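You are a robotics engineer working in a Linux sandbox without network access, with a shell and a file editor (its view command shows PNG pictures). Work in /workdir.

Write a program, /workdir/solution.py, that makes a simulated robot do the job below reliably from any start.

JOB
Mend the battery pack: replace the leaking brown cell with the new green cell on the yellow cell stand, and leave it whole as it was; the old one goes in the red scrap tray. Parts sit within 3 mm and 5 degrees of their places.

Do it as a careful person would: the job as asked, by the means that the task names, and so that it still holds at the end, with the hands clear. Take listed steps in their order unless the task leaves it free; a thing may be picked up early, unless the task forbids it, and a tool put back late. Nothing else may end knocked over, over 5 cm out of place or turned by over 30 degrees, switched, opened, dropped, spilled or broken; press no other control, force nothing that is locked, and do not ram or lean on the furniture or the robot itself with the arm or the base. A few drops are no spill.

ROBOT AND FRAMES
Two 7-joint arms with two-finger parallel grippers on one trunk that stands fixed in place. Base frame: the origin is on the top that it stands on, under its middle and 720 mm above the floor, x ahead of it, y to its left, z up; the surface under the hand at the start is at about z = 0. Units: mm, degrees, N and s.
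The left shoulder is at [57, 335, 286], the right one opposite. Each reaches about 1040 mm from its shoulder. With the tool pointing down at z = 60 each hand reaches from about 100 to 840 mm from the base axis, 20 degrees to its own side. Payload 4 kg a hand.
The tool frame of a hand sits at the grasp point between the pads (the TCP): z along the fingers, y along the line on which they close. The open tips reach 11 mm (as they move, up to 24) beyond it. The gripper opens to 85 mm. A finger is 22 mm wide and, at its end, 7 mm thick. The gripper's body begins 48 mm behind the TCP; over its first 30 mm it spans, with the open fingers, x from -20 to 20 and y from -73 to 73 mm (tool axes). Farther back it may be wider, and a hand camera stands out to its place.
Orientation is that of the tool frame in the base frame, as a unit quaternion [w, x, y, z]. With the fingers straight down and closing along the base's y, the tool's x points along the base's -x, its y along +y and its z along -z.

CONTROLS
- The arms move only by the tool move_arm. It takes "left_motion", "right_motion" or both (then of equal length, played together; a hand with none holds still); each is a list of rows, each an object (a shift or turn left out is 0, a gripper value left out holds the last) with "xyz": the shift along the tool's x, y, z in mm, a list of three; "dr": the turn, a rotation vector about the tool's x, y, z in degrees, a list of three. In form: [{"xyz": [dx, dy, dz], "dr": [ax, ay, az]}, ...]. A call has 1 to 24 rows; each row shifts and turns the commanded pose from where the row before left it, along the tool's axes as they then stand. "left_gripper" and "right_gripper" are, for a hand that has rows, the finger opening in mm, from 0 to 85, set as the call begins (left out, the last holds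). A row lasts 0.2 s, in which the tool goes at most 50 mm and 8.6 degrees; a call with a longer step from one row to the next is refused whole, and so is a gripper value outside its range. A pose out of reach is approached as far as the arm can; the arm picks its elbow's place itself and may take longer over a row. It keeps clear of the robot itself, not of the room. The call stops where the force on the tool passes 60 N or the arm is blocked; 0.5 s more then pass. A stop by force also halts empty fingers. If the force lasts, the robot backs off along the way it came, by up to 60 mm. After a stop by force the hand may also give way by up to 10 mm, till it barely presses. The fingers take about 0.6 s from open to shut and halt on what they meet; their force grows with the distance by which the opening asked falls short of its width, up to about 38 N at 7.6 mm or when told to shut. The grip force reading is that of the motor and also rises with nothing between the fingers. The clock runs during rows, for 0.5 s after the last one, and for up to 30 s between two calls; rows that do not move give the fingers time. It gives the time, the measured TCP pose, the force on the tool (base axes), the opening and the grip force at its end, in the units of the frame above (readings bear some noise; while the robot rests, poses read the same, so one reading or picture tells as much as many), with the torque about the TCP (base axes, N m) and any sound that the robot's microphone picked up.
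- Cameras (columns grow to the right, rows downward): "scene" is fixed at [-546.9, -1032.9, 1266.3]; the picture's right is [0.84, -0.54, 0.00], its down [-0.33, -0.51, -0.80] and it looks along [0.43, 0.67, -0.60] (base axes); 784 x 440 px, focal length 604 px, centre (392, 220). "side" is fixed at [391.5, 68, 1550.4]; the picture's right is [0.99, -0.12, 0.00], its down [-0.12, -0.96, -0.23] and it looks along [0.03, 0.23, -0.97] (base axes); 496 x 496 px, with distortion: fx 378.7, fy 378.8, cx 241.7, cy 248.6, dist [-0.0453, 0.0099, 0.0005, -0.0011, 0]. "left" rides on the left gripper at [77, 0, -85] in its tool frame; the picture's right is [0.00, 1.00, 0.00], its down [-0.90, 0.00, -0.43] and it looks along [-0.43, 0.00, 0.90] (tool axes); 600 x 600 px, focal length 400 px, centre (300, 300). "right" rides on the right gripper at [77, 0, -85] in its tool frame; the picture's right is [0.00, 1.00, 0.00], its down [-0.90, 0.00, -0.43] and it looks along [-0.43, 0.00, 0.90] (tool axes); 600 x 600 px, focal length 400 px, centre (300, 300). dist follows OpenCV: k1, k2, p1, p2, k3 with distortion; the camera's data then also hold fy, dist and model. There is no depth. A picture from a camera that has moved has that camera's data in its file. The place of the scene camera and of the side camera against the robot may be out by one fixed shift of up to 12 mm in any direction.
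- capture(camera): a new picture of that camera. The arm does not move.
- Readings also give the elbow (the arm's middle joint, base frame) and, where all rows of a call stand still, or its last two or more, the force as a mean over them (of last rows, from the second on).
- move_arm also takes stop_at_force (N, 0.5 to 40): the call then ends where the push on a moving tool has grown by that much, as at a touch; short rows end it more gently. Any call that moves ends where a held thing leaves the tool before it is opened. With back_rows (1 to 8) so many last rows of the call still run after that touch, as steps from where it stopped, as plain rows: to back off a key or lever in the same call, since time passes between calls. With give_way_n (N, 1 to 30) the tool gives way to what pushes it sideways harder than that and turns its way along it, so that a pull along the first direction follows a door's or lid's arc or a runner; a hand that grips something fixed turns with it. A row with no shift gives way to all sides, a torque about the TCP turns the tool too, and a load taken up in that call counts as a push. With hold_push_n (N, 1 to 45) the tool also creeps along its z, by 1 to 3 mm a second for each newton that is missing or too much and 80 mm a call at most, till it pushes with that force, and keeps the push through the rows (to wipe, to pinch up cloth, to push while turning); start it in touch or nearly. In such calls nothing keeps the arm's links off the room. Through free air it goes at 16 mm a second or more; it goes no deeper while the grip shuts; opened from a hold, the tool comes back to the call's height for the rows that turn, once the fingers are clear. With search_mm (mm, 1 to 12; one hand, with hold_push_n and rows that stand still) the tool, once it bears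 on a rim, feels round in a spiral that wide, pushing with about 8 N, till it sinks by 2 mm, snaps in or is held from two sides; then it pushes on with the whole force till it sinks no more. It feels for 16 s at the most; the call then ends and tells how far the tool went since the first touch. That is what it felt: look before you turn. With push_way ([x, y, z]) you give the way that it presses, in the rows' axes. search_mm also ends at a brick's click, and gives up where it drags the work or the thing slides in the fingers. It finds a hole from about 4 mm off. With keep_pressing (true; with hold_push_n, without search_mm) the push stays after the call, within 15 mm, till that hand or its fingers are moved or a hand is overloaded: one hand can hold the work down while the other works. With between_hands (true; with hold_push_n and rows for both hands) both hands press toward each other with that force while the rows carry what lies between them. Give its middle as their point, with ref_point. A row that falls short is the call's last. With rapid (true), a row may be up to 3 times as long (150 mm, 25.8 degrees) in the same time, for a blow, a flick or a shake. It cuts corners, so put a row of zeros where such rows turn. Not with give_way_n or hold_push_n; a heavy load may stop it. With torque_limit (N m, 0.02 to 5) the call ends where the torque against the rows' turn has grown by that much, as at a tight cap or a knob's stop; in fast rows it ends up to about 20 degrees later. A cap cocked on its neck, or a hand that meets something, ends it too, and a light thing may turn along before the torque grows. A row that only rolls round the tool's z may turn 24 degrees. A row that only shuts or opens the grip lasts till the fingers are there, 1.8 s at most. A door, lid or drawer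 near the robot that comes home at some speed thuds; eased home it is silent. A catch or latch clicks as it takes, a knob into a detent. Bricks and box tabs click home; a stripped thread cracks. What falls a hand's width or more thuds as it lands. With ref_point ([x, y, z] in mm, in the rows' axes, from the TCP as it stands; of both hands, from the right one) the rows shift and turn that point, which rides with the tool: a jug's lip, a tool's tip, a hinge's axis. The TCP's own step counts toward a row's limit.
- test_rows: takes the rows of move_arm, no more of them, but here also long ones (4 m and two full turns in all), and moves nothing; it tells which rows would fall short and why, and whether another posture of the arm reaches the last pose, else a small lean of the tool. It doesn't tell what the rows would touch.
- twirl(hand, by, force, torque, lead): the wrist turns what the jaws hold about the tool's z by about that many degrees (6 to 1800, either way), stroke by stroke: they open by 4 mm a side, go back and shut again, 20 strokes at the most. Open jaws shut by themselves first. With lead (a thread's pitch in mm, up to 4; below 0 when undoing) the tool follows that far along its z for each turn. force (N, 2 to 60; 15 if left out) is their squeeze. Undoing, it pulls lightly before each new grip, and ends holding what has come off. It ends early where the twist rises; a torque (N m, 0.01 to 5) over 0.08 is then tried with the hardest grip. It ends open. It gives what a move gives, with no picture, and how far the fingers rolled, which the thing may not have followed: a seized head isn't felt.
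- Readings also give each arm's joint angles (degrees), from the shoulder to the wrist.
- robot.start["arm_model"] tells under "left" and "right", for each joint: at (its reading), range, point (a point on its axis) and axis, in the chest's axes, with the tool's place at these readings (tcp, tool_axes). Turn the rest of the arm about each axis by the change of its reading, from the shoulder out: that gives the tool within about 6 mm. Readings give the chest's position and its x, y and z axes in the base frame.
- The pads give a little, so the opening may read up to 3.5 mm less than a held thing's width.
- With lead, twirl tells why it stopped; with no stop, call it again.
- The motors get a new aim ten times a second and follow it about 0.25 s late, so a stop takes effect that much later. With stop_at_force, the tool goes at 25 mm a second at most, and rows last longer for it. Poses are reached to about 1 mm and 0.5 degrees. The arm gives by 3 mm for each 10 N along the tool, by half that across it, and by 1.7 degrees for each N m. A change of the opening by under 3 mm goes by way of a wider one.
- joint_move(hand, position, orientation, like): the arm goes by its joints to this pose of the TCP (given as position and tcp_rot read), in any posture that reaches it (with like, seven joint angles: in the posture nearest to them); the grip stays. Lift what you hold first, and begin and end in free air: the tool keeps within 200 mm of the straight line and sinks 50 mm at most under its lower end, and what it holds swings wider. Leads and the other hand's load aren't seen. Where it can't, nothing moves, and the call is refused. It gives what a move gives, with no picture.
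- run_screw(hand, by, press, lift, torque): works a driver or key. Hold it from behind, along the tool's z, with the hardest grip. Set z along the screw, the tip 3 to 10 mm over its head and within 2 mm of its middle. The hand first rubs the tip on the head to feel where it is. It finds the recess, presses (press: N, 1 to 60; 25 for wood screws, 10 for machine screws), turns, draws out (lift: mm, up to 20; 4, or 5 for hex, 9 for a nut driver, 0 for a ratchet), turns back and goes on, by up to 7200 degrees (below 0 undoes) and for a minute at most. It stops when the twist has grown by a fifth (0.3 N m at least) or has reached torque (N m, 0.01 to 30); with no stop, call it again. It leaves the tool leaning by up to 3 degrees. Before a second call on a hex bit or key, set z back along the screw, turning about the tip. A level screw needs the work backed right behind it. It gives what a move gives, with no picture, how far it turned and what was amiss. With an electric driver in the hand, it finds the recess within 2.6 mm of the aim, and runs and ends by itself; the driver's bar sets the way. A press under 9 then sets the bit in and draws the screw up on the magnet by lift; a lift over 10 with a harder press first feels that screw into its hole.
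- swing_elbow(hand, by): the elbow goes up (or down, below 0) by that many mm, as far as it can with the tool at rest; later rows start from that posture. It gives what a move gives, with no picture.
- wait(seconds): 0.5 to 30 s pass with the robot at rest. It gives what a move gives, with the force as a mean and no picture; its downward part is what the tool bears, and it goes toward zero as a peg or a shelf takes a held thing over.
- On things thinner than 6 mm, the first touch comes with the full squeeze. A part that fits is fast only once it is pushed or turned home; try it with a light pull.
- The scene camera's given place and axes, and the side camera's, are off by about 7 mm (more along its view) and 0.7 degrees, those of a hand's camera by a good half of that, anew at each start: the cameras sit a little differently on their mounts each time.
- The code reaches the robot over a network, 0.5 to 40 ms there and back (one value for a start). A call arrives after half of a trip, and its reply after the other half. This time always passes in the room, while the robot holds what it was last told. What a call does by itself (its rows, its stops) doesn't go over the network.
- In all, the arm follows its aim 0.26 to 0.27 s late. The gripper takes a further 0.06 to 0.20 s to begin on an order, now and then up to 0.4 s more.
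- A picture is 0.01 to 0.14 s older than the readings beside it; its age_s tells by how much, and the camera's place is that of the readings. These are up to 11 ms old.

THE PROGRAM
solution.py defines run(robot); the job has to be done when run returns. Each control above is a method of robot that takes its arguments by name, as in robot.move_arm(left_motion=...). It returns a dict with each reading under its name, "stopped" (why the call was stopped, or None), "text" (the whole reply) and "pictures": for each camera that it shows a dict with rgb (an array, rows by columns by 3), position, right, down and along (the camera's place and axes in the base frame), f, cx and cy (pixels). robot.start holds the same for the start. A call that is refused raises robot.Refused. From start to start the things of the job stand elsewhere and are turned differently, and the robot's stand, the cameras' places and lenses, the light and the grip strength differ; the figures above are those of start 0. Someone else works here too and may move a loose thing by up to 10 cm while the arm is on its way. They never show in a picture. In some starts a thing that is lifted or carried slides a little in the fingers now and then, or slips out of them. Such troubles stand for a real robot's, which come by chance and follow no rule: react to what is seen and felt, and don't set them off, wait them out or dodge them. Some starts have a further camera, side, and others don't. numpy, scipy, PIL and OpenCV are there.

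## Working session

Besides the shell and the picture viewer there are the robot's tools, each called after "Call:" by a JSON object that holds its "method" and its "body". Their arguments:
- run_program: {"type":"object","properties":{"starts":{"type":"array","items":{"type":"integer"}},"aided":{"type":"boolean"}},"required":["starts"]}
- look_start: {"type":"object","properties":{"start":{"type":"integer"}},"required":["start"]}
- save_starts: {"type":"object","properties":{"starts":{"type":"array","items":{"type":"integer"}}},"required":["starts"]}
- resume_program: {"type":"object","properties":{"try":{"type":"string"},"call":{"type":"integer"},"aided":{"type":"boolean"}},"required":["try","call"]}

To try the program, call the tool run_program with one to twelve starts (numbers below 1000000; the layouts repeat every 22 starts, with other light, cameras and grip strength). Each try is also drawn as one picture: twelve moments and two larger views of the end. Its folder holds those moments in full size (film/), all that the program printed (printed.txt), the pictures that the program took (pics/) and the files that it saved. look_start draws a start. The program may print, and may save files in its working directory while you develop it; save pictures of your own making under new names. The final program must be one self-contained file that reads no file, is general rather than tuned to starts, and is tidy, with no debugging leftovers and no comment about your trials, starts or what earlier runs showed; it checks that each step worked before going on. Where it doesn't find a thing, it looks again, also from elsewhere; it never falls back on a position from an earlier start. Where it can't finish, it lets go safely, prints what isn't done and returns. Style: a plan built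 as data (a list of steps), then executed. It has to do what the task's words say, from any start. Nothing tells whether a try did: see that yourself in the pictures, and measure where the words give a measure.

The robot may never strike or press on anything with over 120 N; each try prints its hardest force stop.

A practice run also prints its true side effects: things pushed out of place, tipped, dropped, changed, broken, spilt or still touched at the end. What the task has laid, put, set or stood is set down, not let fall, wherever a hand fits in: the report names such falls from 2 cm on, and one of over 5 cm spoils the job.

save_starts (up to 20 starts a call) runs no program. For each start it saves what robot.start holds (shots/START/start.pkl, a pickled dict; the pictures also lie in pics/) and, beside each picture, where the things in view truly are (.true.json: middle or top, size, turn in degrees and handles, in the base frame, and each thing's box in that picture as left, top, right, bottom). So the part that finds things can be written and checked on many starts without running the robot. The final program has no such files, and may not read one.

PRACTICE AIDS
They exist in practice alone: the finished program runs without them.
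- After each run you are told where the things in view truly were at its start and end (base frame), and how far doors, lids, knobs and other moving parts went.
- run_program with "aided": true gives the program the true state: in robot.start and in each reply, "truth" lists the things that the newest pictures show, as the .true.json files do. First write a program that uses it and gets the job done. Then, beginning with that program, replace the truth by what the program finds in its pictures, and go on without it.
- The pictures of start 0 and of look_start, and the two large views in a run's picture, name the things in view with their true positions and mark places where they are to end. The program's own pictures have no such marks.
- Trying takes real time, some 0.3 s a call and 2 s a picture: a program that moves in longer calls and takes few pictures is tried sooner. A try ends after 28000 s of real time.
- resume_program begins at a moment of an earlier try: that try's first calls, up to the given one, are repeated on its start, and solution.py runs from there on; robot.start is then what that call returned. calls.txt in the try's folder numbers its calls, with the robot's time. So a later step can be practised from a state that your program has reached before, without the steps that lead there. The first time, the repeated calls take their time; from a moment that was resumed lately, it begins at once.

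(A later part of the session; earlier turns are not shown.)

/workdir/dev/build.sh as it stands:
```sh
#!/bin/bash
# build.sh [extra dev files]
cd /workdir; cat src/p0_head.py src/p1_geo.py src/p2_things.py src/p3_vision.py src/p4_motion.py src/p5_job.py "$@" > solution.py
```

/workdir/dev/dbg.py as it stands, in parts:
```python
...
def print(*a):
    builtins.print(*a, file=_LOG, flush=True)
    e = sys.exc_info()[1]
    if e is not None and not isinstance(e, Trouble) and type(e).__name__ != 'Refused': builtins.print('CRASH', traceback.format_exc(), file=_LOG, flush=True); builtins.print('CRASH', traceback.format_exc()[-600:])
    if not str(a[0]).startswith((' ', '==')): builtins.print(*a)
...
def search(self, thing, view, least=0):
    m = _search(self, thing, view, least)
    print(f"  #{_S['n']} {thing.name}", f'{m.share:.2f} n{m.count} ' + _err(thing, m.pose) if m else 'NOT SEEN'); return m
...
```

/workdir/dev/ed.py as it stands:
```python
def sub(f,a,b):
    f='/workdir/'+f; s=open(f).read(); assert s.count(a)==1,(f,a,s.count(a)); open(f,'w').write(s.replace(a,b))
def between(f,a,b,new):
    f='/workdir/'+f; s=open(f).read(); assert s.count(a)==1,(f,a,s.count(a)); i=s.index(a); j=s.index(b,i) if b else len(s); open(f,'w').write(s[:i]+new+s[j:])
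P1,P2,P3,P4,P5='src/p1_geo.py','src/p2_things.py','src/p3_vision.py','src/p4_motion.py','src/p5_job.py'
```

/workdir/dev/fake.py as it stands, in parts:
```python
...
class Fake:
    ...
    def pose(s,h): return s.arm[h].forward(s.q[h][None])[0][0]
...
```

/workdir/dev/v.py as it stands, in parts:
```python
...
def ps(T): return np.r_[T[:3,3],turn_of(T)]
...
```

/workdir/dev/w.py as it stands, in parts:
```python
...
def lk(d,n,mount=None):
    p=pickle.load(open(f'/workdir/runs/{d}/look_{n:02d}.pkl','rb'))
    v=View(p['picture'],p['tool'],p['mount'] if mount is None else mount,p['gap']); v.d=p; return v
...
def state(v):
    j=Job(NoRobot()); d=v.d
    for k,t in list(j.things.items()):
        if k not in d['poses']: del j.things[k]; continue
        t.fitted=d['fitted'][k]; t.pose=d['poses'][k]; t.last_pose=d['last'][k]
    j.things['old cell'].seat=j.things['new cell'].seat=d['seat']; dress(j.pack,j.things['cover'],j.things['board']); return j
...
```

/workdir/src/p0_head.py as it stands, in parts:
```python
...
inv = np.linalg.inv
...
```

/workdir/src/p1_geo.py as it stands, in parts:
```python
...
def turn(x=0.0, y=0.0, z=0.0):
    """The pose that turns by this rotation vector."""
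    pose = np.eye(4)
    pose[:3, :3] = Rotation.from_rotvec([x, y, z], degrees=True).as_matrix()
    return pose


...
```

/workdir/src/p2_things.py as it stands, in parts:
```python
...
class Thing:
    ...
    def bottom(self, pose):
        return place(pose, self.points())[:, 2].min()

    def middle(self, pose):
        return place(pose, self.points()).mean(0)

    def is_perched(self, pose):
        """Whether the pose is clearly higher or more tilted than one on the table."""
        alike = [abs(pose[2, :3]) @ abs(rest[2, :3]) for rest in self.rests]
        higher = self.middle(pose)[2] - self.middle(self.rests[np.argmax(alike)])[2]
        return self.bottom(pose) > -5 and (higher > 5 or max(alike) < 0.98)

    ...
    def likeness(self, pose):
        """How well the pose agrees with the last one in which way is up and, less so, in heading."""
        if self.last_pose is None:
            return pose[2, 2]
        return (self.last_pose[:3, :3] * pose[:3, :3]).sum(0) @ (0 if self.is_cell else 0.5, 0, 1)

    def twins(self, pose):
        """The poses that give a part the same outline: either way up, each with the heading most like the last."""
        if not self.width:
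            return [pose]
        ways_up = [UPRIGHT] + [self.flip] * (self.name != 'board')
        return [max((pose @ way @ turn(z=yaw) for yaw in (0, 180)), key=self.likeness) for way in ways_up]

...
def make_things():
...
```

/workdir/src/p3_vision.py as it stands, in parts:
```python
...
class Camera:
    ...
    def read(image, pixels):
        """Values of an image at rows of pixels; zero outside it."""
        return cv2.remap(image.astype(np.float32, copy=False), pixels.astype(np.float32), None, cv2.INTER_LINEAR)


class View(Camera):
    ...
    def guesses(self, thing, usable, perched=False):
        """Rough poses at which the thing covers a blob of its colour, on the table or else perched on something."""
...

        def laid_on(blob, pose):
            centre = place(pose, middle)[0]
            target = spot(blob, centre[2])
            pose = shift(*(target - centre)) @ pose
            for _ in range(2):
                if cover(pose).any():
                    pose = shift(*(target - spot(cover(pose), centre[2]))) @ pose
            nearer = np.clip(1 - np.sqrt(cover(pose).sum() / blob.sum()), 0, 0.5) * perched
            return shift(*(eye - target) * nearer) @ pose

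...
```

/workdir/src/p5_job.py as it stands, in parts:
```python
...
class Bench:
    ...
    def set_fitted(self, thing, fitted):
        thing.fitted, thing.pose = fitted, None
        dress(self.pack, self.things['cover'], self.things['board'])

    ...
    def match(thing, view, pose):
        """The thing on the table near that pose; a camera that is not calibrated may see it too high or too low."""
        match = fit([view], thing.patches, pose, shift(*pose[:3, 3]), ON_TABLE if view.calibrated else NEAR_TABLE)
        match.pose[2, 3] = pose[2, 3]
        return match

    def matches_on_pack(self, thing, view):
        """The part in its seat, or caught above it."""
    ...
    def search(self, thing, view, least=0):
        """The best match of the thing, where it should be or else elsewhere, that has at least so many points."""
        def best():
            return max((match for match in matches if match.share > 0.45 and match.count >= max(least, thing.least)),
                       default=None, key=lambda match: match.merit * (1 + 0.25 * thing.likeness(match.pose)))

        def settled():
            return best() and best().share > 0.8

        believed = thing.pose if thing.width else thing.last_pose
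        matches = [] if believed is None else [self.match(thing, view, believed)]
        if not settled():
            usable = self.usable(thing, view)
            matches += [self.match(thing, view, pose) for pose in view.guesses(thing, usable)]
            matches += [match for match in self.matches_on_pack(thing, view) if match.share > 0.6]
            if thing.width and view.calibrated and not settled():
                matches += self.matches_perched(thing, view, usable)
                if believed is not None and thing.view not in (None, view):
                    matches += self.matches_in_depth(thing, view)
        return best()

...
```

```bash
cd /workdir && cat > dev/t0.py <<'E'
exec(open('/workdir/dev/ed.py').read())
between(P2,"    def is_perched(self, pose):","    def laid",'''    def nearest_rest(self, pose):
        """The way of lying that is most like the pose, and by how many degrees the pose is tilted against it."""
        alike = [abs(pose[2, :3]) @ abs(rest[2, :3]) for rest in self.rests]
        return self.rests[np.argmax(alike)], np.degrees(np.arccos(min(max(alike), 1)))

    def is_perched(self, pose):
        """Whether the pose is clearly higher or more tilted than one on the table."""
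        rest, tilt = self.nearest_rest(pose)
        return self.bottom(pose) > -5 and (self.middle(pose)[2] - self.middle(rest)[2] > 5 or tilt > 11.5)

''')
between(P2,"    def twins(self, pose):","        \"\"\"The poses that give",'''    def odds(self, pose):
        """How likely the pose is in itself: things seldom lie tilted, and seldom turn."""
        return (1 + 0.25 * self.likeness(pose)) * (0.8 if self.nearest_rest(pose)[1] > 2 else 1)

    def twins(self, pose):
''')
sub(P5,"match.merit * (1 + 0.25 * thing.likeness(match.pose)))","match.merit * thing.odds(match.pose))")
sub(P5,"""        if not settled():
            usable = self.usable(thing, view)
            matches += [self.match(thing, view, pose) for pose in view.guesses(thing, usable)]
            matches += [match for match in self.matches_on_pack(thing, view) if match.share > 0.6]
""","""        matches += [match for match in self.matches_on_pack(thing, view) if match.share > 0.6]
        if not settled():
            usable = self.usable(thing, view)
            matches += [self.match(thing, view, pose) for pose in view.guesses(thing, usable)]
""")
E
python dev/t0.py && cat > dev/t.py <<'E'
exec(open('/workdir/dev/w.py').read())
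for n in (30,39):
    v=lk('039_start2204',n); j=state(v); T=j.things['board']; m=j.search(T,v); print(n,m and (m.share,m.count,ps(m.pose)))
for r,n in (('039_start2204',53),('039_start2204',55),('037_start1104',55)):
    v=lk(r,n); j=state(v); T=j.things['cover']; p=T.pose; j.set_fitted(T,False); T.pose=p; m=j.search(T,v); print(n,m.share,m.count,ps(inv(j.pack.pose@T.seat)@m.pose))
T=make_things()
for k,t in T.items(): print(k,[round(t.nearest_rest(r)[1],2) for r in t.rests[::7]])
E
python dev/t.py; dev/build.sh dev/dbg.py
```

```text
30 (np.float64(0.7796610169491526), np.int64(92), array([ 65.7, 124.3,   0. ,   0. ,   0. ,   0.3]))
39 (np.float64(0.788135593220339), np.int64(93), array([ 65.4, 125. ,   0. ,   0. ,   0. ,   0.3]))
53 0.8061855670103093 391 [-0.9 -0.1 -0.9  0.   0.  -0. ]
55 0.8172484599589322 398 [-0.3  0.3 -0.6  0.   0.   0. ]
55 0.8041237113402062 390 [-0.2  0.  -0.3  0.   0.   0. ]
leaflet [np.float64(0.0), np.float64(0.0)]
pack [np.float64(0.0), np.float64(0.0), np.float64(0.0), np.float64(0.0), np.float64(0.0), np.float64(0.0)]
tray [np.float64(0.0), np.float64(0.0), np.float64(0.0)]
stand [np.float64(0.0), np.float64(0.0)]
cover [np.float64(0.0), np.float64(0.0), np.float64(0.0), np.float64(0.0), np.float64(0.0), np.float64(0.0), np.float64(0.0), np.float64(0.0)]
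board [np.float64(0.0), np.float64(0.0), np.float64(0.0), np.float64(0.0), np.float64(0.0), np.float64(0.0), np.float64(0.0), np.float64(0.0), np.float64(0.0), np.float64(0.0), np.float64(0.0)]
old cell [np.float64(0.0), np.float64(0.0)]
new cell [np.float64(0.0), np.float64(0.0)]
```

Call:
{"method": "run_program", "body": {"starts": [2204,2211,2212,2213,2214,2215,2216,2217,2218,2219,2220,2221], "aided": true}}

```text
start 2204: the program ran to its end; ended at 445 s after 223 calls; force stops 0; side effects: none; picture: runs/040_start2204/film.png
truly, at the start (base frame, mm): battery pack case middle [116.0, 212.0, 39.0], turned -15.0 degrees; green cell middle [124.0, -107.0, 33.0], turned -178.0 degrees; pack cover middle [99.0, 217.0, 61.0], turned -15.0 degrees; red scrap tray top [129.0, 7.0, 3.0], turned 95.0 degrees; leaflet middle [383.0, 181.0, 133.0], turned -84.0 degrees; yellow cell stand middle [180.0, -125.0, 10.0], turned -90.0 degrees; red scrap tray middle [129.0, 7.0, 12.0], turned 95.0 degrees; soldering station switch middle [764.0, 669.0, 47.0], slid to 0.0 (shut 0.0, open 8.0); soldering station middle [788.0, 635.0, 12.0], turned 180.0 degrees; soldering heat dial middle [808.0, 667.0, 48.0], turned to 0.0 degrees (shut 0.0, open 120.0); soldering station plug middle [774.0, 500.0, 20.0], turned 90.0 degrees
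truly, at the end (base frame, mm): battery pack case middle [119.0, 213.0, 39.0], turned -15.0 degrees; green cell middle [125.0, 211.0, 37.0], turned 86.0 degrees; pack cover middle [102.0, 217.0, 61.0], turned -16.0 degrees; leaking brown cell middle [131.0, -2.0, 12.0], turned -16.0 degrees; red scrap tray top [129.0, 7.0, 3.0], turned 95.0 degrees; parts washing cup middle [320.0, -560.0, 25.0], turned 90.0 degrees; dusting brush middle [148.0, -515.0, 4.0], turned 10.0 degrees; blackened fuse middle [150.0, -400.0, 3.0], turned 100.0 degrees
truly, parts that move: soldering station switch slides from 0 (shut) to 8 (open) mm: 0 at the start, 0 to 0 on the way, 0 at the end; soldering heat dial turns from 0 (shut) to 120 (open) degrees: 0 at the start, 0 to 0 on the way, 0 at the end; spares drawer slides from 0 (shut) to 280 (open) mm: 0 at the start, 0 to 0 on the way, 0 at the end
fit the cover: the right arm has lost the cover
The pack is mended.

start 2211: the program ran to its end; ended at 341 s after 189 calls; force stops 0; side effects: none; picture: runs/040_start2211/film.png
truly, at the start (base frame, mm): battery pack case middle [198.0, 41.0, 39.0], turned -99.0 degrees; green cell middle [100.0, 148.0, 33.0], turned 27.0 degrees; pack cover middle [201.0, 58.0, 61.0], turned -99.0 degrees; red scrap tray top [60.0, -170.0, 3.0], turned -90.0 degrees; leaflet middle [391.0, 116.0, 133.0], turned -80.0 degrees; soldering station plug middle [774.0, 500.0, 20.0], turned 90.0 degrees; yellow cell stand middle [180.0, -125.0, 10.0], turned -90.0 degrees; soldering station cord middle [818.0, 515.0, 38.0]
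truly, at the end (base frame, mm): battery pack case middle [198.0, 41.0, 39.0], turned -99.0 degrees; green cell middle [197.0, 36.0, 37.0], turned -61.0 degrees; pack cover middle [200.0, 58.0, 61.0], turned -99.0 degrees; leaking brown cell middle [53.0, -191.0, 12.0], turned -40.0 degrees; red scrap tray top [60.0, -170.0, 3.0], turned -90.0 degrees; alcohol bottle cap middle [280.0, -660.0, 117.0], turned 90.0 degrees; parts washing cup middle [320.0, -560.0, 25.0], turned 90.0 degrees; cleaning alcohol bottle middle [280.0, -660.0, 58.0], turned 90.0 degrees; dusting brush middle [148.0, -515.0, 4.0], turned 10.0 degrees; blackened fuse middle [150.0, -400.0, 3.0], turned 100.0 degrees
truly, parts that move: spares drawer slides from 0 (shut) to 280 (open) mm: 0 at the start, 0 to 0 on the way, 0 at the end; tool drawer slides from 0 (shut) to 280 (open) mm: 0 at the start, 0 to 0 on the way, 0 at the end
The pack is mended.

start 2212: the program ran to its end; ended at 499 s after 258 calls; force stops 0; side effects: none; picture: runs/040_start2212/film.png
truly, at the start (base frame, mm): battery pack case middle [150.0, 110.0, 39.0], turned -73.0 degrees; green cell middle [103.0, -68.0, 9.0], turned -108.0 degrees; pack cover middle [145.0, 127.0, 61.0], turned -73.0 degrees; red scrap tray top [60.0, -170.0, 3.0], turned -90.0 degrees; leaflet middle [325.0, 128.0, 133.0], turned -90.0 degrees; soldering station plug middle [774.0, 500.0, 20.0], turned 90.0 degrees; soldering station cord middle [818.0, 515.0, 38.0]; soldering station middle [788.0, 635.0, 12.0], turned 180.0 degrees; soldering heat dial middle [808.0, 667.0, 48.0], turned to 0.0 degrees (shut 0.0, open 120.0); yellow cell stand middle [157.0, -112.0, 10.0], turned -111.0 degrees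; film-wrapped thermostat middle [904.0, 619.0, 76.0], turned 94.0 degrees
truly, at the end (base frame, mm): battery pack case middle [150.0, 109.0, 39.0], turned -73.0 degrees; green cell middle [152.0, 104.0, 37.0], turned -171.0 degrees; pack cover middle [145.0, 126.0, 61.0], turned -73.0 degrees; red scrap tray top [60.0, -170.0, 3.0], turned -90.0 degrees; parts washing cup middle [320.0, -560.0, 25.0], turned 90.0 degrees; dusting brush middle [148.0, -515.0, 4.0], turned 10.0 degrees
truly, parts that move: soldering heat dial turns from 0 (shut) to 120 (open) degrees: 0 at the start, 0 to 0 on the way, 0 at the end; spares drawer slides from 0 (shut) to 280 (open) mm: 0 at the start, 0 to 0 on the way, 0 at the end
fit the new cell: the right arm has lost the new cell
The pack is mended.

start 2213: the program ran to its end; ended at 371 s after 196 calls; force stops 0; side effects: none; picture: runs/040_start2213/film.png
truly, at the start (base frame, mm): battery pack case middle [150.0, 27.0, 39.0], turned -126.0 degrees; green cell middle [322.0, -89.0, 33.0], turned 21.0 degrees; pack cover middle [161.0, 41.0, 61.0], turned -126.0 degrees; red scrap tray top [60.0, -170.0, 3.0], turned -90.0 degrees; leaflet middle [389.0, 172.0, 133.0], turned -103.0 degrees
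truly, at the end (base frame, mm): battery pack case middle [146.0, 24.0, 39.0], turned -126.0 degrees; green cell middle [143.0, 19.0, 37.0], turned -124.0 degrees; pack cover middle [157.0, 38.0, 61.0], turned -126.0 degrees; leaking brown cell middle [55.0, -190.0, 12.0], turned 139.0 degrees; red scrap tray top [60.0, -170.0, 3.0], turned -90.0 degrees; alcohol bottle cap middle [280.0, -660.0, 117.0], turned 90.0 degrees; parts washing cup middle [320.0, -560.0, 25.0], turned 90.0 degrees; cleaning alcohol bottle middle [280.0, -660.0, 58.0], turned 90.0 degrees; dusting brush middle [148.0, -515.0, 4.0], turned 10.0 degrees; blackened fuse middle [150.0, -400.0, 3.0], turned 100.0 degrees
truly, parts that move: spares drawer slides from 0 (shut) to 280 (open) mm: 0 at the start, 0 to 0 on the way, 0 at the end; tool drawer slides from 0 (shut) to 280 (open) mm: 0 at the start, 0 to 0 on the way, 0 at the end
The pack is mended.

start 2214: the program ran to its end; ended at 393 s after 205 calls; force stops 0; side effects: none; picture: runs/040_start2214/film.png
truly, at the start (base frame, mm): battery pack case middle [111.0, 94.0, 39.0], turned -78.0 degrees; green cell middle [177.0, -189.0, 33.0], turned 112.0 degrees; pack cover middle [108.0, 111.0, 61.0], turned -78.0 degrees; red scrap tray top [60.0, -170.0, 3.0], turned -90.0 degrees; leaflet middle [311.0, 147.0, 133.0], turned -97.0 degrees; yellow cell stand middle [180.0, -125.0, 10.0], turned -90.0 degrees; soldering station plug middle [774.0, 500.0, 20.0], turned 90.0 degrees; soldering station cord middle [818.0, 516.0, 38.0]
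truly, at the end (base frame, mm): battery pack case middle [112.0, 94.0, 39.0], turned -79.0 degrees; pack cover middle [109.0, 111.0, 61.0], turned -79.0 degrees; leaking brown cell middle [51.0, -184.0, 12.0], turned -40.0 degrees; red scrap tray top [60.0, -170.0, 3.0], turned -90.0 degrees; alcohol bottle cap middle [280.0, -660.0, 117.0], turned 90.0 degrees; parts washing cup middle [320.0, -560.0, 25.0], turned 90.0 degrees; cleaning alcohol bottle middle [280.0, -660.0, 58.0], turned 90.0 degrees; dusting brush middle [148.0, -515.0, 4.0], turned 10.0 degrees; blackened fuse middle [150.0, -400.0, 3.0], turned 100.0 degrees
truly, parts that move: spares drawer slides from 0 (shut) to 280 (open) mm: 0 at the start, 0 to 0 on the way, 0 at the end; tool drawer slides from 0 (shut) to 280 (open) mm: 0 at the start, 0 to 0 on the way, 0 at the end
The pack is mended.

start 2215: the program ran to its end; ended at 370 s after 193 calls; force stops 0; side effects: none; picture: runs/040_start2215/film.png
truly, at the start (base frame, mm): battery pack case middle [168.0, 194.0, 39.0], turned -35.0 degrees; green cell middle [182.0, 85.0, 33.0], turned 146.0 degrees; pack cover middle [154.0, 204.0, 61.0], turned -35.0 degrees; red scrap tray top [60.0, -170.0, 3.0], turned -90.0 degrees; leaflet middle [392.0, 90.0, 133.0], turned -87.0 degrees; yellow cell stand middle [180.0, -125.0, 10.0], turned -90.0 degrees
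truly, at the end (base frame, mm): battery pack case middle [169.0, 195.0, 39.0], turned -34.0 degrees; green cell middle [173.0, 192.0, 37.0], turned 138.0 degrees; pack cover middle [154.0, 204.0, 61.0], turned -34.0 degrees; leaking brown cell middle [53.0, -189.0, 12.0], turned -40.0 degrees; red scrap tray top [60.0, -170.0, 3.0], turned -90.0 degrees; parts washing cup middle [320.0, -560.0, 25.0], turned 90.0 degrees; dusting brush middle [148.0, -515.0, 4.0], turned 10.0 degrees; blackened fuse middle [150.0, -400.0, 3.0], turned 100.0 degrees
truly, parts that move: spares drawer slides from 0 (shut) to 280 (open) mm: 0 at the start, 0 to 0 on the way, 0 at the end; tool drawer slides from 0 (shut) to 280 (open) mm: 0 at the start, 0 to 0 on the way, 0 at the end
The pack is mended.

start 2216: the program ran to its end; ended at 321 s after 182 calls; force stops 0; side effects: none; picture: runs/040_start2216/film.png
truly, at the start (base frame, mm): battery pack case middle [100.0, 159.0, 39.0], turned -175.0 degrees; green cell middle [234.0, 111.0, 33.0], turned -27.0 degrees; pack cover middle [118.0, 160.0, 61.0], turned -175.0 degrees; red scrap tray top [60.0, -170.0, 3.0], turned -90.0 degrees; leaflet middle [402.0, 186.0, 133.0], turned -87.0 degrees; yellow cell stand middle [180.0, -125.0, 10.0], turned -90.0 degrees; soldering station switch middle [764.0, 669.0, 47.0], slid to 0.0 (shut 0.0, open 8.0); soldering station plug middle [774.0, 500.0, 20.0], turned 90.0 degrees; soldering heat dial middle [808.0, 667.0, 48.0], turned to 0.0 degrees (shut 0.0, open 120.0); soldering station middle [788.0, 635.0, 12.0], turned -180.0 degrees; soldering station cord middle [818.0, 516.0, 38.0]
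truly, at the end (base frame, mm): battery pack case middle [101.0, 160.0, 39.0], turned -176.0 degrees; green cell middle [165.0, 164.0, 37.0], turned -176.0 degrees; green cell middle [142.0, 163.0, 37.0], turned -176.0 degrees; green cell middle [96.0, 159.0, 37.0], turned 0.0 degrees; green cell middle [73.0, 158.0, 37.0], turned -176.0 degrees; blue contact board middle [119.0, 161.0, 76.0], turned -176.0 degrees; pack cover middle [119.0, 161.0, 61.0], turned -176.0 degrees; leaking brown cell middle [53.0, -186.0, 12.0], turned -38.0 degrees; red scrap tray top [60.0, -170.0, 3.0], turned -90.0 degrees; alcohol bottle cap middle [280.0, -660.0, 117.0], turned 90.0 degrees; parts washing cup middle [320.0, -560.0, 25.0], turned 90.0 degrees; cleaning alcohol bottle middle [280.0, -660.0, 58.0], turned 90.0 degrees; dusting brush middle [148.0, -515.0, 4.0], turned 10.0 degrees; blackened fuse middle [150.0, -400.0, 3.0], turned 100.0 degrees
truly, parts that move: soldering station switch slides from 0 (shut) to 8 (open) mm: 0 at the start, 0 to 0 on the way, 0 at the end; soldering heat dial turns from 0 (shut) to 120 (open) degrees: 0 at the start, 0 to 0 on the way, 0 at the end; spares drawer slides from 0 (shut) to 280 (open) mm: 0 at the start, 0 to 0 on the way, 0 at the end; tool drawer slides from 0 (shut) to 280 (open) mm: 0 at the start, 0 to 0 on the way, 0 at the end
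The pack is mended.

start 2217: the program ran to its end; ended at 553 s after 267 calls; force stops 0; side effects: none; picture: runs/040_start2217/film.png
truly, at the start (base frame, mm): battery pack case middle [127.0, 157.0, 39.0], turned -109.0 degrees; green cell middle [160.0, 3.0, 33.0], turned -153.0 degrees; pack cover middle [132.0, 174.0, 61.0], turned -109.0 degrees; red scrap tray top [60.0, -170.0, 3.0], turned -90.0 degrees; leaflet middle [351.0, 135.0, 133.0], turned -85.0 degrees; yellow cell stand middle [180.0, -125.0, 10.0], turned -90.0 degrees; soldering station switch middle [764.0, 669.0, 47.0], slid to 0.0 (shut 0.0, open 8.0); soldering station plug middle [774.0, 500.0, 20.0], turned 90.0 degrees; soldering station middle [788.0, 635.0, 12.0], turned -180.0 degrees; soldering heat dial middle [808.0, 667.0, 48.0], turned to 0.0 degrees (shut 0.0, open 120.0); soldering station cord middle [818.0, 516.0, 38.0]; red scrap tray middle [60.0, -170.0, 12.0], turned -90.0 degrees
truly, at the end (base frame, mm): battery pack case middle [126.0, 158.0, 39.0], turned -109.0 degrees; green cell middle [147.0, 218.0, 37.0], turned -109.0 degrees; green cell middle [140.0, 196.0, 37.0], turned -109.0 degrees; green cell middle [132.0, 174.0, 37.0], turned -109.0 degrees; green cell middle [125.0, 153.0, 37.0], turned -68.0 degrees; green cell middle [117.0, 131.0, 37.0], turned -109.0 degrees; blue contact board middle [132.0, 175.0, 76.0], turned -109.0 degrees; pack cover middle [309.0, -74.0, 34.0], turned 55.0 degrees; leaking brown cell middle [50.0, -181.0, 12.0], turned 143.0 degrees; red scrap tray top [60.0, -170.0, 3.0], turned -90.0 degrees; alcohol bottle cap middle [280.0, -660.0, 117.0], turned 90.0 degrees; parts washing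 cup middle [320.0, -560.0, 25.0], turned 90.0 degrees; cleaning alcohol bottle middle [280.0, -660.0, 58.0], turned 90.0 degrees; dusting brush middle [148.0, -515.0, 4.0], turned 10.0 degrees; blackened fuse middle [150.0, -400.0, 3.0], turned 100.0 degrees
truly, parts that move: soldering station switch slides from 0 (shut) to 8 (open) mm: 0 at the start, 0 to 0 on the way, 0 at the end; soldering heat dial turns from 0 (shut) to 120 (open) degrees: 0 at the start, 0 to 0 on the way, 0 at the end; spares drawer slides from 0 (shut) to 280 (open) mm: 0 at the start, 0 to 0 on the way, 0 at the end
take the cover off: the left arm has lost the cover
take the cover off: the left arm stopped 35 mm short
fit the cover: no grasp takes the cover to its place
fit the cover: the cover is not where it was
fit the cover: the cover is not where it was
fit the cover: the cover is not where it was
fit the cover: the cover is not where it was
fit the cover: the cover is not where it was
fit the cover: the cover is not where it was
fit the cover: the cover is not where it was
Not done: fit the cover; press the cover home and try it; take the hands away

start 2218: the program ran to its end; ended at 363 s after 189 calls; force stops 0; side effects: none; picture: runs/040_start2218/film.png
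truly, at the start (base frame, mm): battery pack case middle [136.0, 32.0, 39.0], turned -54.0 degrees; green cell middle [171.0, -214.0, 33.0], turned -25.0 degrees; pack cover middle [126.0, 46.0, 61.0], turned -54.0 degrees; red scrap tray top [60.0, -170.0, 3.0], turned -90.0 degrees; leaflet middle [400.0, 130.0, 133.0], turned -103.0 degrees
truly, at the end (base frame, mm): battery pack case middle [136.0, 33.0, 39.0], turned -54.0 degrees; green cell middle [98.0, 85.0, 37.0], turned -54.0 degrees; green cell middle [112.0, 66.0, 37.0], turned -54.0 degrees; green cell middle [126.0, 47.0, 37.0], turned -54.0 degrees; green cell middle [138.0, 29.0, 37.0], turned -154.0 degrees; pack cover middle [125.0, 47.0, 61.0], turned -54.0 degrees; leaking brown cell middle [52.0, -187.0, 12.0], turned -40.0 degrees; red scrap tray top [60.0, -170.0, 3.0], turned -90.0 degrees; alcohol bottle cap middle [280.0, -660.0, 117.0], turned 90.0 degrees; parts washing cup middle [320.0, -560.0, 25.0], turned 90.0 degrees; cleaning alcohol bottle middle [280.0, -660.0, 58.0], turned 90.0 degrees; dusting brush middle [148.0, -515.0, 4.0], turned 10.0 degrees; blackened fuse middle [150.0, -400.0, 3.0], turned 100.0 degrees
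truly, parts that move: spares drawer slides from 0 (shut) to 280 (open) mm: 0 at the start, 0 to 0 on the way, 0 at the end
take the contact board off: the right arm has lost the board
The pack is mended.

start 2219: the program ran to its end; ended at 352 s after 191 calls; force stops 0; side effects: none; picture: runs/040_start2219/film.png
truly, at the start (base frame, mm): battery pack case middle [201.0, 35.0, 39.0], turned -94.0 degrees; green cell middle [219.0, 166.0, 33.0], turned -70.0 degrees; pack cover middle [202.0, 52.0, 61.0], turned -94.0 degrees; red scrap tray top [60.0, -170.0, 3.0], turned -90.0 degrees; leaflet middle [402.0, 101.0, 133.0], turned -81.0 degrees; yellow cell stand middle [180.0, -125.0, 10.0], turned -90.0 degrees
truly, at the end (base frame, mm): battery pack case middle [202.0, 37.0, 39.0], turned -93.0 degrees; pack cover middle [203.0, 55.0, 61.0], turned -93.0 degrees; leaking brown cell middle [55.0, -192.0, 12.0], turned -41.0 degrees; red scrap tray top [60.0, -170.0, 3.0], turned -90.0 degrees; alcohol bottle cap middle [280.0, -660.0, 117.0], turned 90.0 degrees; parts washing cup middle [320.0, -560.0, 25.0], turned 90.0 degrees; cleaning alcohol bottle middle [280.0, -660.0, 58.0], turned 90.0 degrees; dusting brush middle [148.0, -515.0, 4.0], turned 10.0 degrees; blackened fuse middle [150.0, -400.0, 3.0], turned 100.0 degrees
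truly, parts that move: spares drawer slides from 0 (shut) to 280 (open) mm: 0 at the start, 0 to 0 on the way, 0 at the end; tool drawer slides from 0 (shut) to 280 (open) mm: 0 at the start, 0 to 0 on the way, 0 at the end
The pack is mended.

start 2220: the program ran to its end; ended at 344 s after 205 calls; force stops 0; side effects: none; picture: runs/040_start2220/film.png
truly, at the start (base frame, mm): battery pack case middle [143.0, 125.0, 39.0], turned -83.0 degrees; green cell middle [217.0, -34.0, 33.0], turned 70.0 degrees; pack cover middle [141.0, 143.0, 61.0], turned -83.0 degrees; red scrap tray top [60.0, -170.0, 3.0], turned -90.0 degrees; leaflet middle [399.0, 87.0, 133.0], turned -84.0 degrees; soldering station plug middle [774.0, 500.0, 20.0], turned 90.0 degrees; soldering station switch middle [764.0, 669.0, 47.0], slid to 0.0 (shut 0.0, open 8.0); soldering station cord middle [818.0, 515.0, 38.0]; yellow cell stand middle [180.0, -125.0, 10.0], turned -90.0 degrees; soldering heat dial middle [808.0, 667.0, 48.0], turned to 0.0 degrees (shut 0.0, open 120.0); soldering station middle [788.0, 635.0, 12.0], turned 180.0 degrees
truly, at the end (base frame, mm): battery pack case middle [144.0, 125.0, 39.0], turned -84.0 degrees; pack cover middle [142.0, 142.0, 61.0], turned -84.0 degrees; leaking brown cell middle [51.0, -188.0, 12.0], turned -38.0 degrees; red scrap tray top [59.0, -170.0, 3.0], turned -90.0 degrees; alcohol bottle cap middle [280.0, -660.0, 117.0], turned 90.0 degrees; parts washing cup middle [320.0, -560.0, 25.0], turned 90.0 degrees; cleaning alcohol bottle middle [280.0, -660.0, 58.0], turned 90.0 degrees; dusting brush middle [148.0, -515.0, 4.0], turned 10.0 degrees; blackened fuse middle [150.0, -400.0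, 3.0], turned 100.0 degrees
truly, parts that move: soldering station switch slides from 0 (shut) to 8 (open) mm: 0 at the start, 0 to 0 on the way, 0 at the end; soldering heat dial turns from 0 (shut) to 120 (open) degrees: 0 at the start, 0 to 0 on the way, 0 at the end; spares drawer slides from 0 (shut) to 280 (open) mm: 0 at the start, 0 to 0 on the way, 0 at the end; tool drawer slides from 0 (shut) to 280 (open) mm: 0 at the start, 0 to 0 on the way, 0 at the end
fit the contact board: the board is not in its seat
The pack is mended.

start 2221: the program ran to its end; ended at 448 s after 230 calls; force stops 0; side effects: none; picture: runs/040_start2221/film.png
truly, at the start (base frame, mm): battery pack case middle [197.0, 172.0, 39.0], turned -94.0 degrees; green cell middle [99.0, 68.0, 33.0], turned 54.0 degrees; pack cover middle [198.0, 189.0, 61.0], turned -94.0 degrees; red scrap tray top [60.0, -170.0, 3.0], turned -90.0 degrees; leaflet middle [353.0, 186.0, 133.0], turned -88.0 degrees; yellow cell stand middle [180.0, -125.0, 10.0], turned -90.0 degrees; soldering station switch middle [764.0, 669.0, 47.0], slid to 0.0 (shut 0.0, open 8.0); soldering heat dial middle [808.0, 667.0, 48.0], turned to 0.0 degrees (shut 0.0, open 120.0); soldering station plug middle [774.0, 500.0, 20.0], turned 90.0 degrees; soldering station middle [788.0, 635.0, 12.0], turned -180.0 degrees
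truly, at the end (base frame, mm): battery pack case middle [200.0, 169.0, 39.0], turned -94.0 degrees; green cell middle [200.0, 164.0, 37.0], turned 74.0 degrees; pack cover middle [201.0, 186.0, 61.0], turned -94.0 degrees; leaking brown cell middle [51.0, -191.0, 12.0], turned -40.0 degrees; red scrap tray top [60.0, -170.0, 3.0], turned -90.0 degrees; alcohol bottle cap middle [280.0, -660.0, 117.0], turned 90.0 degrees; parts washing cup middle [320.0, -560.0, 25.0], turned 90.0 degrees; cleaning alcohol bottle middle [280.0, -660.0, 58.0], turned 90.0 degrees; dusting brush middle [148.0, -515.0, 4.0], turned 10.0 degrees; blackened fuse middle [150.0, -400.0, 3.0], turned 100.0 degrees
truly, parts that move: soldering station switch slides from 0 (shut) to 8 (open) mm: 0 at the start, 0 to 0 on the way, 0 at the end; soldering heat dial turns from 0 (shut) to 120 (open) degrees: 0 at the start, 0 to 0 on the way, 0 at the end; spares drawer slides from 0 (shut) to 280 (open) mm: 0 at the start, 0 to 0 on the way, 0 at the end; tool drawer slides from 0 (shut) to 280 (open) mm: 0 at the start, 0 to 0 on the way, 0 at the end
take the cover off: the cover does not come off
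The pack is mended.
```

```bash
cd /workdir && sed -n '/== take the cover/,/== take the contact/p;/== fit the cover/,$p' runs/040_start2217/log.txt | cut -c1-200 | head -70; echo '### 2220'; sed -n '/== fit the contact/,/== fit the cover/p' runs/040_start2220/log.txt | cut -c1-200;  echo '### 2221'; sed -n '/== take the cover/,/== take the contact/p' runs/040_start2221/log.txt | cut -c1-200
```

```text
== take the cover off t36 c22
  #9 pack 0.96 n685 [126.6 157.   39. ] err [-0.4 -0.   0. ] yaw -108.9/-109.0 tilt 0.0/0
  #10 pack 1.00 n540 [126.8 160.2  39. ] err [-0.2  3.2  0. ] yaw -108.8/-109.0 tilt 0.0/0
   grasp left cover gap 41.8 tcp [136.8 187.4  90.2] lean 24 F[ 0.3 -0.2  0.1]
   t81 c39 right [109.8  73.2  46.8] F[ 0.5  0.5 -0.1] gap 0.0 touch
   t86 c41 left [137.1 187.8 101.9] F[ 1.1 -0.5 -0.6] gap 41.8  heard: pop
   weight 0.8
  #11 held cover 0.94 n477 d [ 0.  0.  0.  0. -0. -0.] [132.1 173.9 123.9] err [ 0.1 -0.1 -0.1] yaw -108.7/-109.0 tilt 0.0/0
  #12 held cover 0.70 n354 d [ 0.  0.  0.  0. -0. -0.] [ 315.8 -225.2   75.3] err [ 0.8  0.8 -0.7] yaw 30.1/30.0 tilt 0.2/0
   t118 c56 left [ 302.8 -232.5   86.9] F[0.1 0.9 0.8] gap 4.8 touch
take the cover off: the left arm has lost the cover
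   t127 c59 left [354.6 -83.2 274.8] F[-0.1  1.3  3. ] gap 0.0 stopped (left hand): the held thing left the tool; the commanded pose is now the measured one heard: thud
take the cover off: the left arm stopped 35 mm short
  #13 pack 0.91 n386 [126.7 157.5  39. ] err [-0.3 -0.5 -0. ] yaw -108.9/-109.0 tilt 0.0/0
  #14 cover 0.78 n113 [376.1 -93.1  31. ] err [ 2.1 -0.1 -2. ] yaw 36.2/36.0 tilt 0.0/2
  #15 pack 0.94 n589 [126.6 157.7  39. ] err [-0.4 -0.3 -0. ] yaw -108.9/-109.0 tilt 0.0/0
  #15 board 0.88 n223 [132.2 174.5  77.9] err [0.2 0.5 1.9] yaw -109.0/-109.0 tilt 0.6/0
== take the cover off t158 c72
== take the contact board off t158 c72
== fit the cover t301 c157
  #35 cover 0.72 n345 [374.6 -93.4  32.6] err [ 0.6 -0.4 -0.4] yaw 35.9/36.0 tilt 2.0/2
  #36 pack 0.90 n358 [126.4 157.6  39. ] err [ 0.4 -0.4  0. ] yaw -109.2/-109.0 tilt 0.0/0
  #37 cover NOT SEEN
  #38 cover NOT SEEN
  #39 cover NOT SEEN
  #40 cover NOT SEEN
  #41 cover NOT SEEN
  #42 cover 0.63 n148 [308.5 -72.5  31. ] err [-0.5  1.5 -3. ] yaw 55.5/55.0 tilt 0.0/2
fit the cover: no grasp takes the cover to its place
  #43 pack 0.96 n445 [126.7 157.9  39. ] err [ 0.7 -0.1  0. ] yaw -109.1/-109.0 tilt 0.0/0
  #44 pack 0.94 n568 [126.3 158.1  39. ] err [0.3 0.1 0. ] yaw -109.1/-109.0 tilt 0.0/0
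  #44 board 1.00 n255 [132.5 175.4  77.8] err [0.5 0.4 1.8] yaw -109.0/-109.0 tilt 1.2/0
== fit the cover t408 c195
  #45 cover NOT SEEN
fit the cover: the cover is not where it was
  #46 pack 0.94 n447 [126.6 157.4  39. ] err [ 0.6 -0.6  0. ] yaw -109.1/-109.0 tilt 0.0/0
  #47 cover 0.50 n172 [309.4 -75.2  31. ] err [ 0.4 -1.2 -3. ] yaw 55.1/55.0 tilt 0.0/2
  #48 pack 0.92 n580 [126.4 157.7  39. ] err [ 0.4 -0.3  0. ] yaw -109.1/-109.0 tilt 0.0/0
  #48 board 0.93 n234 [132.2 174.6  77.4] err [ 0.2 -0.4  1.4] yaw -109.1/-109.0 tilt 0.0/0
== fit the cover t435 c206
  #49 cover NOT SEEN
fit the cover: the cover is not where it was
  #50 pack 0.95 n451 [126.5 158.2  39. ] err [0.5 0.2 0. ] yaw -109.0/-109.0 tilt 0.0/0
  #51 cover 0.51 n176 [309.7 -75.   31. ] err [ 0.7 -1.  -3. ] yaw 55.1/55.0 tilt 0.0/2
  #52 pack 0.92 n573 [126.5 157.5  39. ] err [ 0.5 -0.5  0. ] yaw -109.1/-109.0 tilt 0.0/0
  #52 board 0.93 n234 [132.1 174.3  77.3] err [ 0.1 -0.7  1.3] yaw -109.1/-109.0 tilt 0.2/0
== fit the cover t456 c217
  #53 cover NOT SEEN
fit the cover: the cover is not where it was
  #54 pack 0.94 n451 [126.6 157.4  39. ] err [ 0.6 -0.6 -0. ] yaw -109.1/-109.0 tilt 0.0/0
  #55 cover 0.51 n175 [309.9 -75.1  31. ] err [ 0.9 -1.1 -3. ] yaw 55.1/55.0 tilt 0.0/2
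  #56 pack 0.90 n564 [126.4 157.6  39. ] err [ 0.4 -0.4 -0. ] yaw -109.1/-109.0 tilt 0.0/0
  #56 board 0.90 n226 [132.1 174.6  77.6] err [ 0.1 -0.4  1.6] yaw -109.2/-109.0 tilt 0.2/0
== fit the cover t478 c228
  #57 cover NOT SEEN
fit the cover: the cover is not where it was
  #58 pack 0.95 n452 [126.4 157.5  39. ] err [ 0.4 -0.5 -0. ] yaw -109.1/-109.0 tilt 0.0/0
  #59 cover 0.50 n173 [309.6 -74.7  31. ] err [ 0.6 -0.7 -3. ] yaw 54.9/55.0 tilt 0.0/2
  #60 pack 0.92 n575 [126.4 157.6  39. ] err [ 0.4 -0.4 -0. ] yaw -109.0/-109.0 tilt 0.0/0
  #60 board 0.91 n228 [132.1 174.5  77.3] err [ 0.1 -0.5  1.3] yaw -109.1/-109.0 tilt 0.1/0
== fit the cover t503 c240
  #61 cover NOT SEEN
fit the cover: the cover is not where it was
  #62 pack 0.94 n447 [126.5 157.6  39. ] err [ 0.5 -0.4 -0. ] yaw -109.1/-109.0 tilt 0.0/0
  #63 cover 0.50 n174 [309.9 -74.9  31. ] err [ 0.9 -0.9 -3. ] yaw 54.9/55.0 tilt 0.0/2
  #64 pack 0.92 n573 [126.4 157.6  39. ] err [ 0.4 -0.4 -0. ] yaw -109.1/-109.0 tilt 0.0/0
  #64 board 0.92 n233 [132.2 174.4  77.3] err [ 0.2 -0.6  1.3] yaw -109.1/-109.0 tilt 0.0/0
== fit the cover t521 c250
  #65 cover NOT SEEN
fit the cover: the cover is not where it was
### 2220
== fit the contact board t232 c131
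  #27 board 0.98 n180 [240.  100.9   7. ] err [ 0.  -0.1  0. ] yaw -90.1/-90.0 tilt 0.0/0
  #28 board 0.97 n221 [239.8 100.5   7. ] err [-0.2 -0.5 -0. ] yaw -90.0/-90.0 tilt 0.0/0
   grasp right board gap 15.9 tcp [238.7 100.4  26.9] lean 0 F[-0.1  0.2 -0.2]
  #29 held board 0.98 n171 d [ 0.  0.  0.  0.  0. -0.] [239.5 100.1  53.1] err [-0.5  0.1  0.1] yaw -90.0/-90.0 tilt 0.0/0
  #30 held board 0.99 n171 d [ 0.  0.  0.  0.  0. -0.] [195.2 118.2 109.1] err [ 0.2 -0.8  0.1] yaw -83.4/-83.0 tilt 0.2/0
  #30 pack 0.91 n182 [143.5 124.4  39. ] err [-0.5 -0.6 -0. ] yaw -83.4/-83.0 tilt 0.0/0
   seat [141.5 141.7  95.9]
   t252 c146 right [141.6 141.9  96.4] F[-0.1  0.3  0.2] gap 15.9 touch
  #31 pack 0.95 n440 [143.6 125.2  39. ] err [ 0.6  0.2 -0. ] yaw -83.3/-83.0 tilt 0.0/0
  #31 board 0.96 n188 [141.4 142.9  80.6] err [0.4 0.9 4.6] yaw -83.3/-83.0 tilt 1.9/0
fit the contact board: the board is not in its seat
  #32 pack 0.93 n249 [143.4 124.8  39. ] err [ 0.4 -0.2 -0. ] yaw -83.4/-83.0 tilt 0.0/0
== fit the contact board t260 c153
  #33 board 0.99 n182 [141.7 142.4  79.3] err [0.7 0.4 3.3] yaw -83.5/-83.0 tilt 0.3/0
== fit the cover t262 c155
### 2221
== take the cover off t36 c22
  #9 pack 0.92 n676 [196.7 171.6  39. ] err [-0.3 -0.4  0. ] yaw -94.1/-94.0 tilt 0.0/0
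  #10 pack 0.96 n561 [205.  173.5  39. ] err [8.  1.5 0. ] yaw -93.9/-94.0 tilt 0.0/0
   grasp left cover gap 42.2 tcp [199.9 219.5  88.8] lean 24 F[-0.3 -0.   0.1]
   t76 c38 right [187.2  83.4  47.7] F[0.2 0.3 1.1] gap 0.0 touch
   weight 8.21
take the cover off: the cover does not come off
  #11 pack 0.98 n588 [196.3 171.6  39. ] err [ 0.3 -0.4  0. ] yaw -94.0/-94.0 tilt 0.0/0
== take the cover off t125 c58
  #12 pack 0.95 n696 [196.5 172.1  39. ] err [0.5 0.1 0. ] yaw -94.1/-94.0 tilt 0.0/0
  #13 pack 0.90 n561 [195.9 171.4  39. ] err [-0.1 -0.6  0. ] yaw -93.9/-94.0 tilt 0.0/0
   grasp left cover gap 42.1 tcp [198.2 187.3  88.2] lean 12 F[-0.6 -0.2  0.1]
   t158 c74 right [191.7  85.5  49.1] F[ 0.3 -0.7  0.6] gap 0.0 touch
   t162 c76 left [198.7 186.7 100.6] F[-0.1  0.  -1. ] gap 42.1  heard: pop
   weight 0.6
  #14 held cover 0.89 n534 d [ 0.  0.  0.  0.  0. -0.] [198.5 189.7 122.1] err [0.5 0.7 0.1] yaw -94.1/-94.0 tilt 0.1/0
  #15 held cover 0.94 n562 d [ 0.  0.  0.  0.  0. -0.] [ 364.8 -125.1   75.6] err [ 0.8 -0.1 -0.4] yaw -179.8/-180.0 tilt 0.1/0
   t199 c91 left [ 362.4 -125.1   57.8] F[ 0.3 -0.6  1. ] gap 42.1 touch
== take the contact board off t217 c100
```

```bash
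cd /workdir && ls runs | tail -15 && wc -l src/* && cat dev/looks.py dev/w.py dev/build.sh
```

```text
039_start2208
039_start2209
039_start2210
040_start2204
040_start2211
040_start2212
040_start2213
040_start2214
040_start2215
040_start2216
040_start2217
040_start2218
040_start2219
040_start2220
040_start2221
    32 src/p0_head.py
   208 src/p1_geo.py
   189 src/p2_things.py
   257 src/p3_vision.py
   410 src/p4_motion.py
   938 src/p5_job.py
  2034 total
# looks.py run n...  montage of look_NN.pkl
import sys,pickle,cv2
from PIL import Image
import numpy as np,glob
d=sys.argv[1]; ims=[]
for n in sys.argv[2:]:
    i=(pickle.load(open(f'/workdir/runs/{d}/look_{int(n):02d}.pkl','rb'))['picture']['rgb']*1.3).clip(0,255).astype(np.uint8).copy(); cv2.putText(i,n,(10,40),0,1.2,(255,255,0),2); ims.append(i)
while len(ims)%3: ims.append(ims[0]*0)
im=Image.fromarray(np.vstack([np.hstack(ims[i:i+3]) for i in range(0,len(ims),3)])); im.resize((im.width*5//6,im.height*5//6)).save('/workdir/dev/m.png')
import os
os.environ['OMP_NUM_THREADS']='1'; os.environ['OPENBLAS_NUM_THREADS']='1'
import pickle,json,glob,sys,time
exec(''.join(open(f'/workdir/src/{f}').read() for f in sorted(os.listdir('/workdir/src')) if f.endswith('.py')))
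from PIL import Image
from scipy.optimize import least_squares
np.set_printoptions(precision=1,suppress=True,linewidth=200)
_v=open('/workdir/dev/v.py').read(); exec(_v[_v.index('def overlay'):]); exec(_v[_v.index('NOM='):_v.index('def load')])
def look(run,n,mount=None):
    d=glob.glob(f'/workdir/runs/{run:03d}_*')[0]; p=pickle.load(open(f'{d}/look_{n:02d}.pkl','rb'))
    v=View(p['picture'],p['tool'],p['mount'] if mount is None else mount,p['gap']); v.d=p; return v
def lk(d,n,mount=None):
    p=pickle.load(open(f'/workdir/runs/{d}/look_{n:02d}.pkl','rb'))
    v=View(p['picture'],p['tool'],p['mount'] if mount is None else mount,p['gap']); v.d=p; return v
class NoRobot:
    def __init__(s,i=0): s.start=pickle.load(open(f'/workdir/shots/{i}/start.pkl','rb'))
def state(v):
    j=Job(NoRobot()); d=v.d
    for k,t in list(j.things.items()):
        if k not in d['poses']: del j.things[k]; continue
        t.fitted=d['fitted'][k]; t.pose=d['poses'][k]; t.last_pose=d['last'][k]
    j.things['old cell'].seat=j.things['new cell'].seat=d['seat']; dress(j.pack,j.things['cover'],j.things['board']); return j
def raw(d,n,gap,mount=None):
    def pic(n):
        f=glob.glob(f'/workdir/runs/{d}/pics/{n:03d}_right.png')[0]; p=json.load(open(f[:-3]+'json')); p['rgb']=np.array(Image.open(f).convert('RGB')); return p
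    st=NoRobot(0).start; nominal=Hand(NoRobot(0),'right',None).mount
    p=pic(n); tool=mount_of(p,np.eye(4))@inv(nominal)
    return View(p,tool,nominal if mount is None else nominal@mount,gap)
#!/bin/bash
# build.sh [extra dev files]
cd /workdir; cat src/p0_head.py src/p1_geo.py src/p2_things.py src/p3_vision.py src/p4_motion.py src/p5_job.py "$@" > solution.py
```

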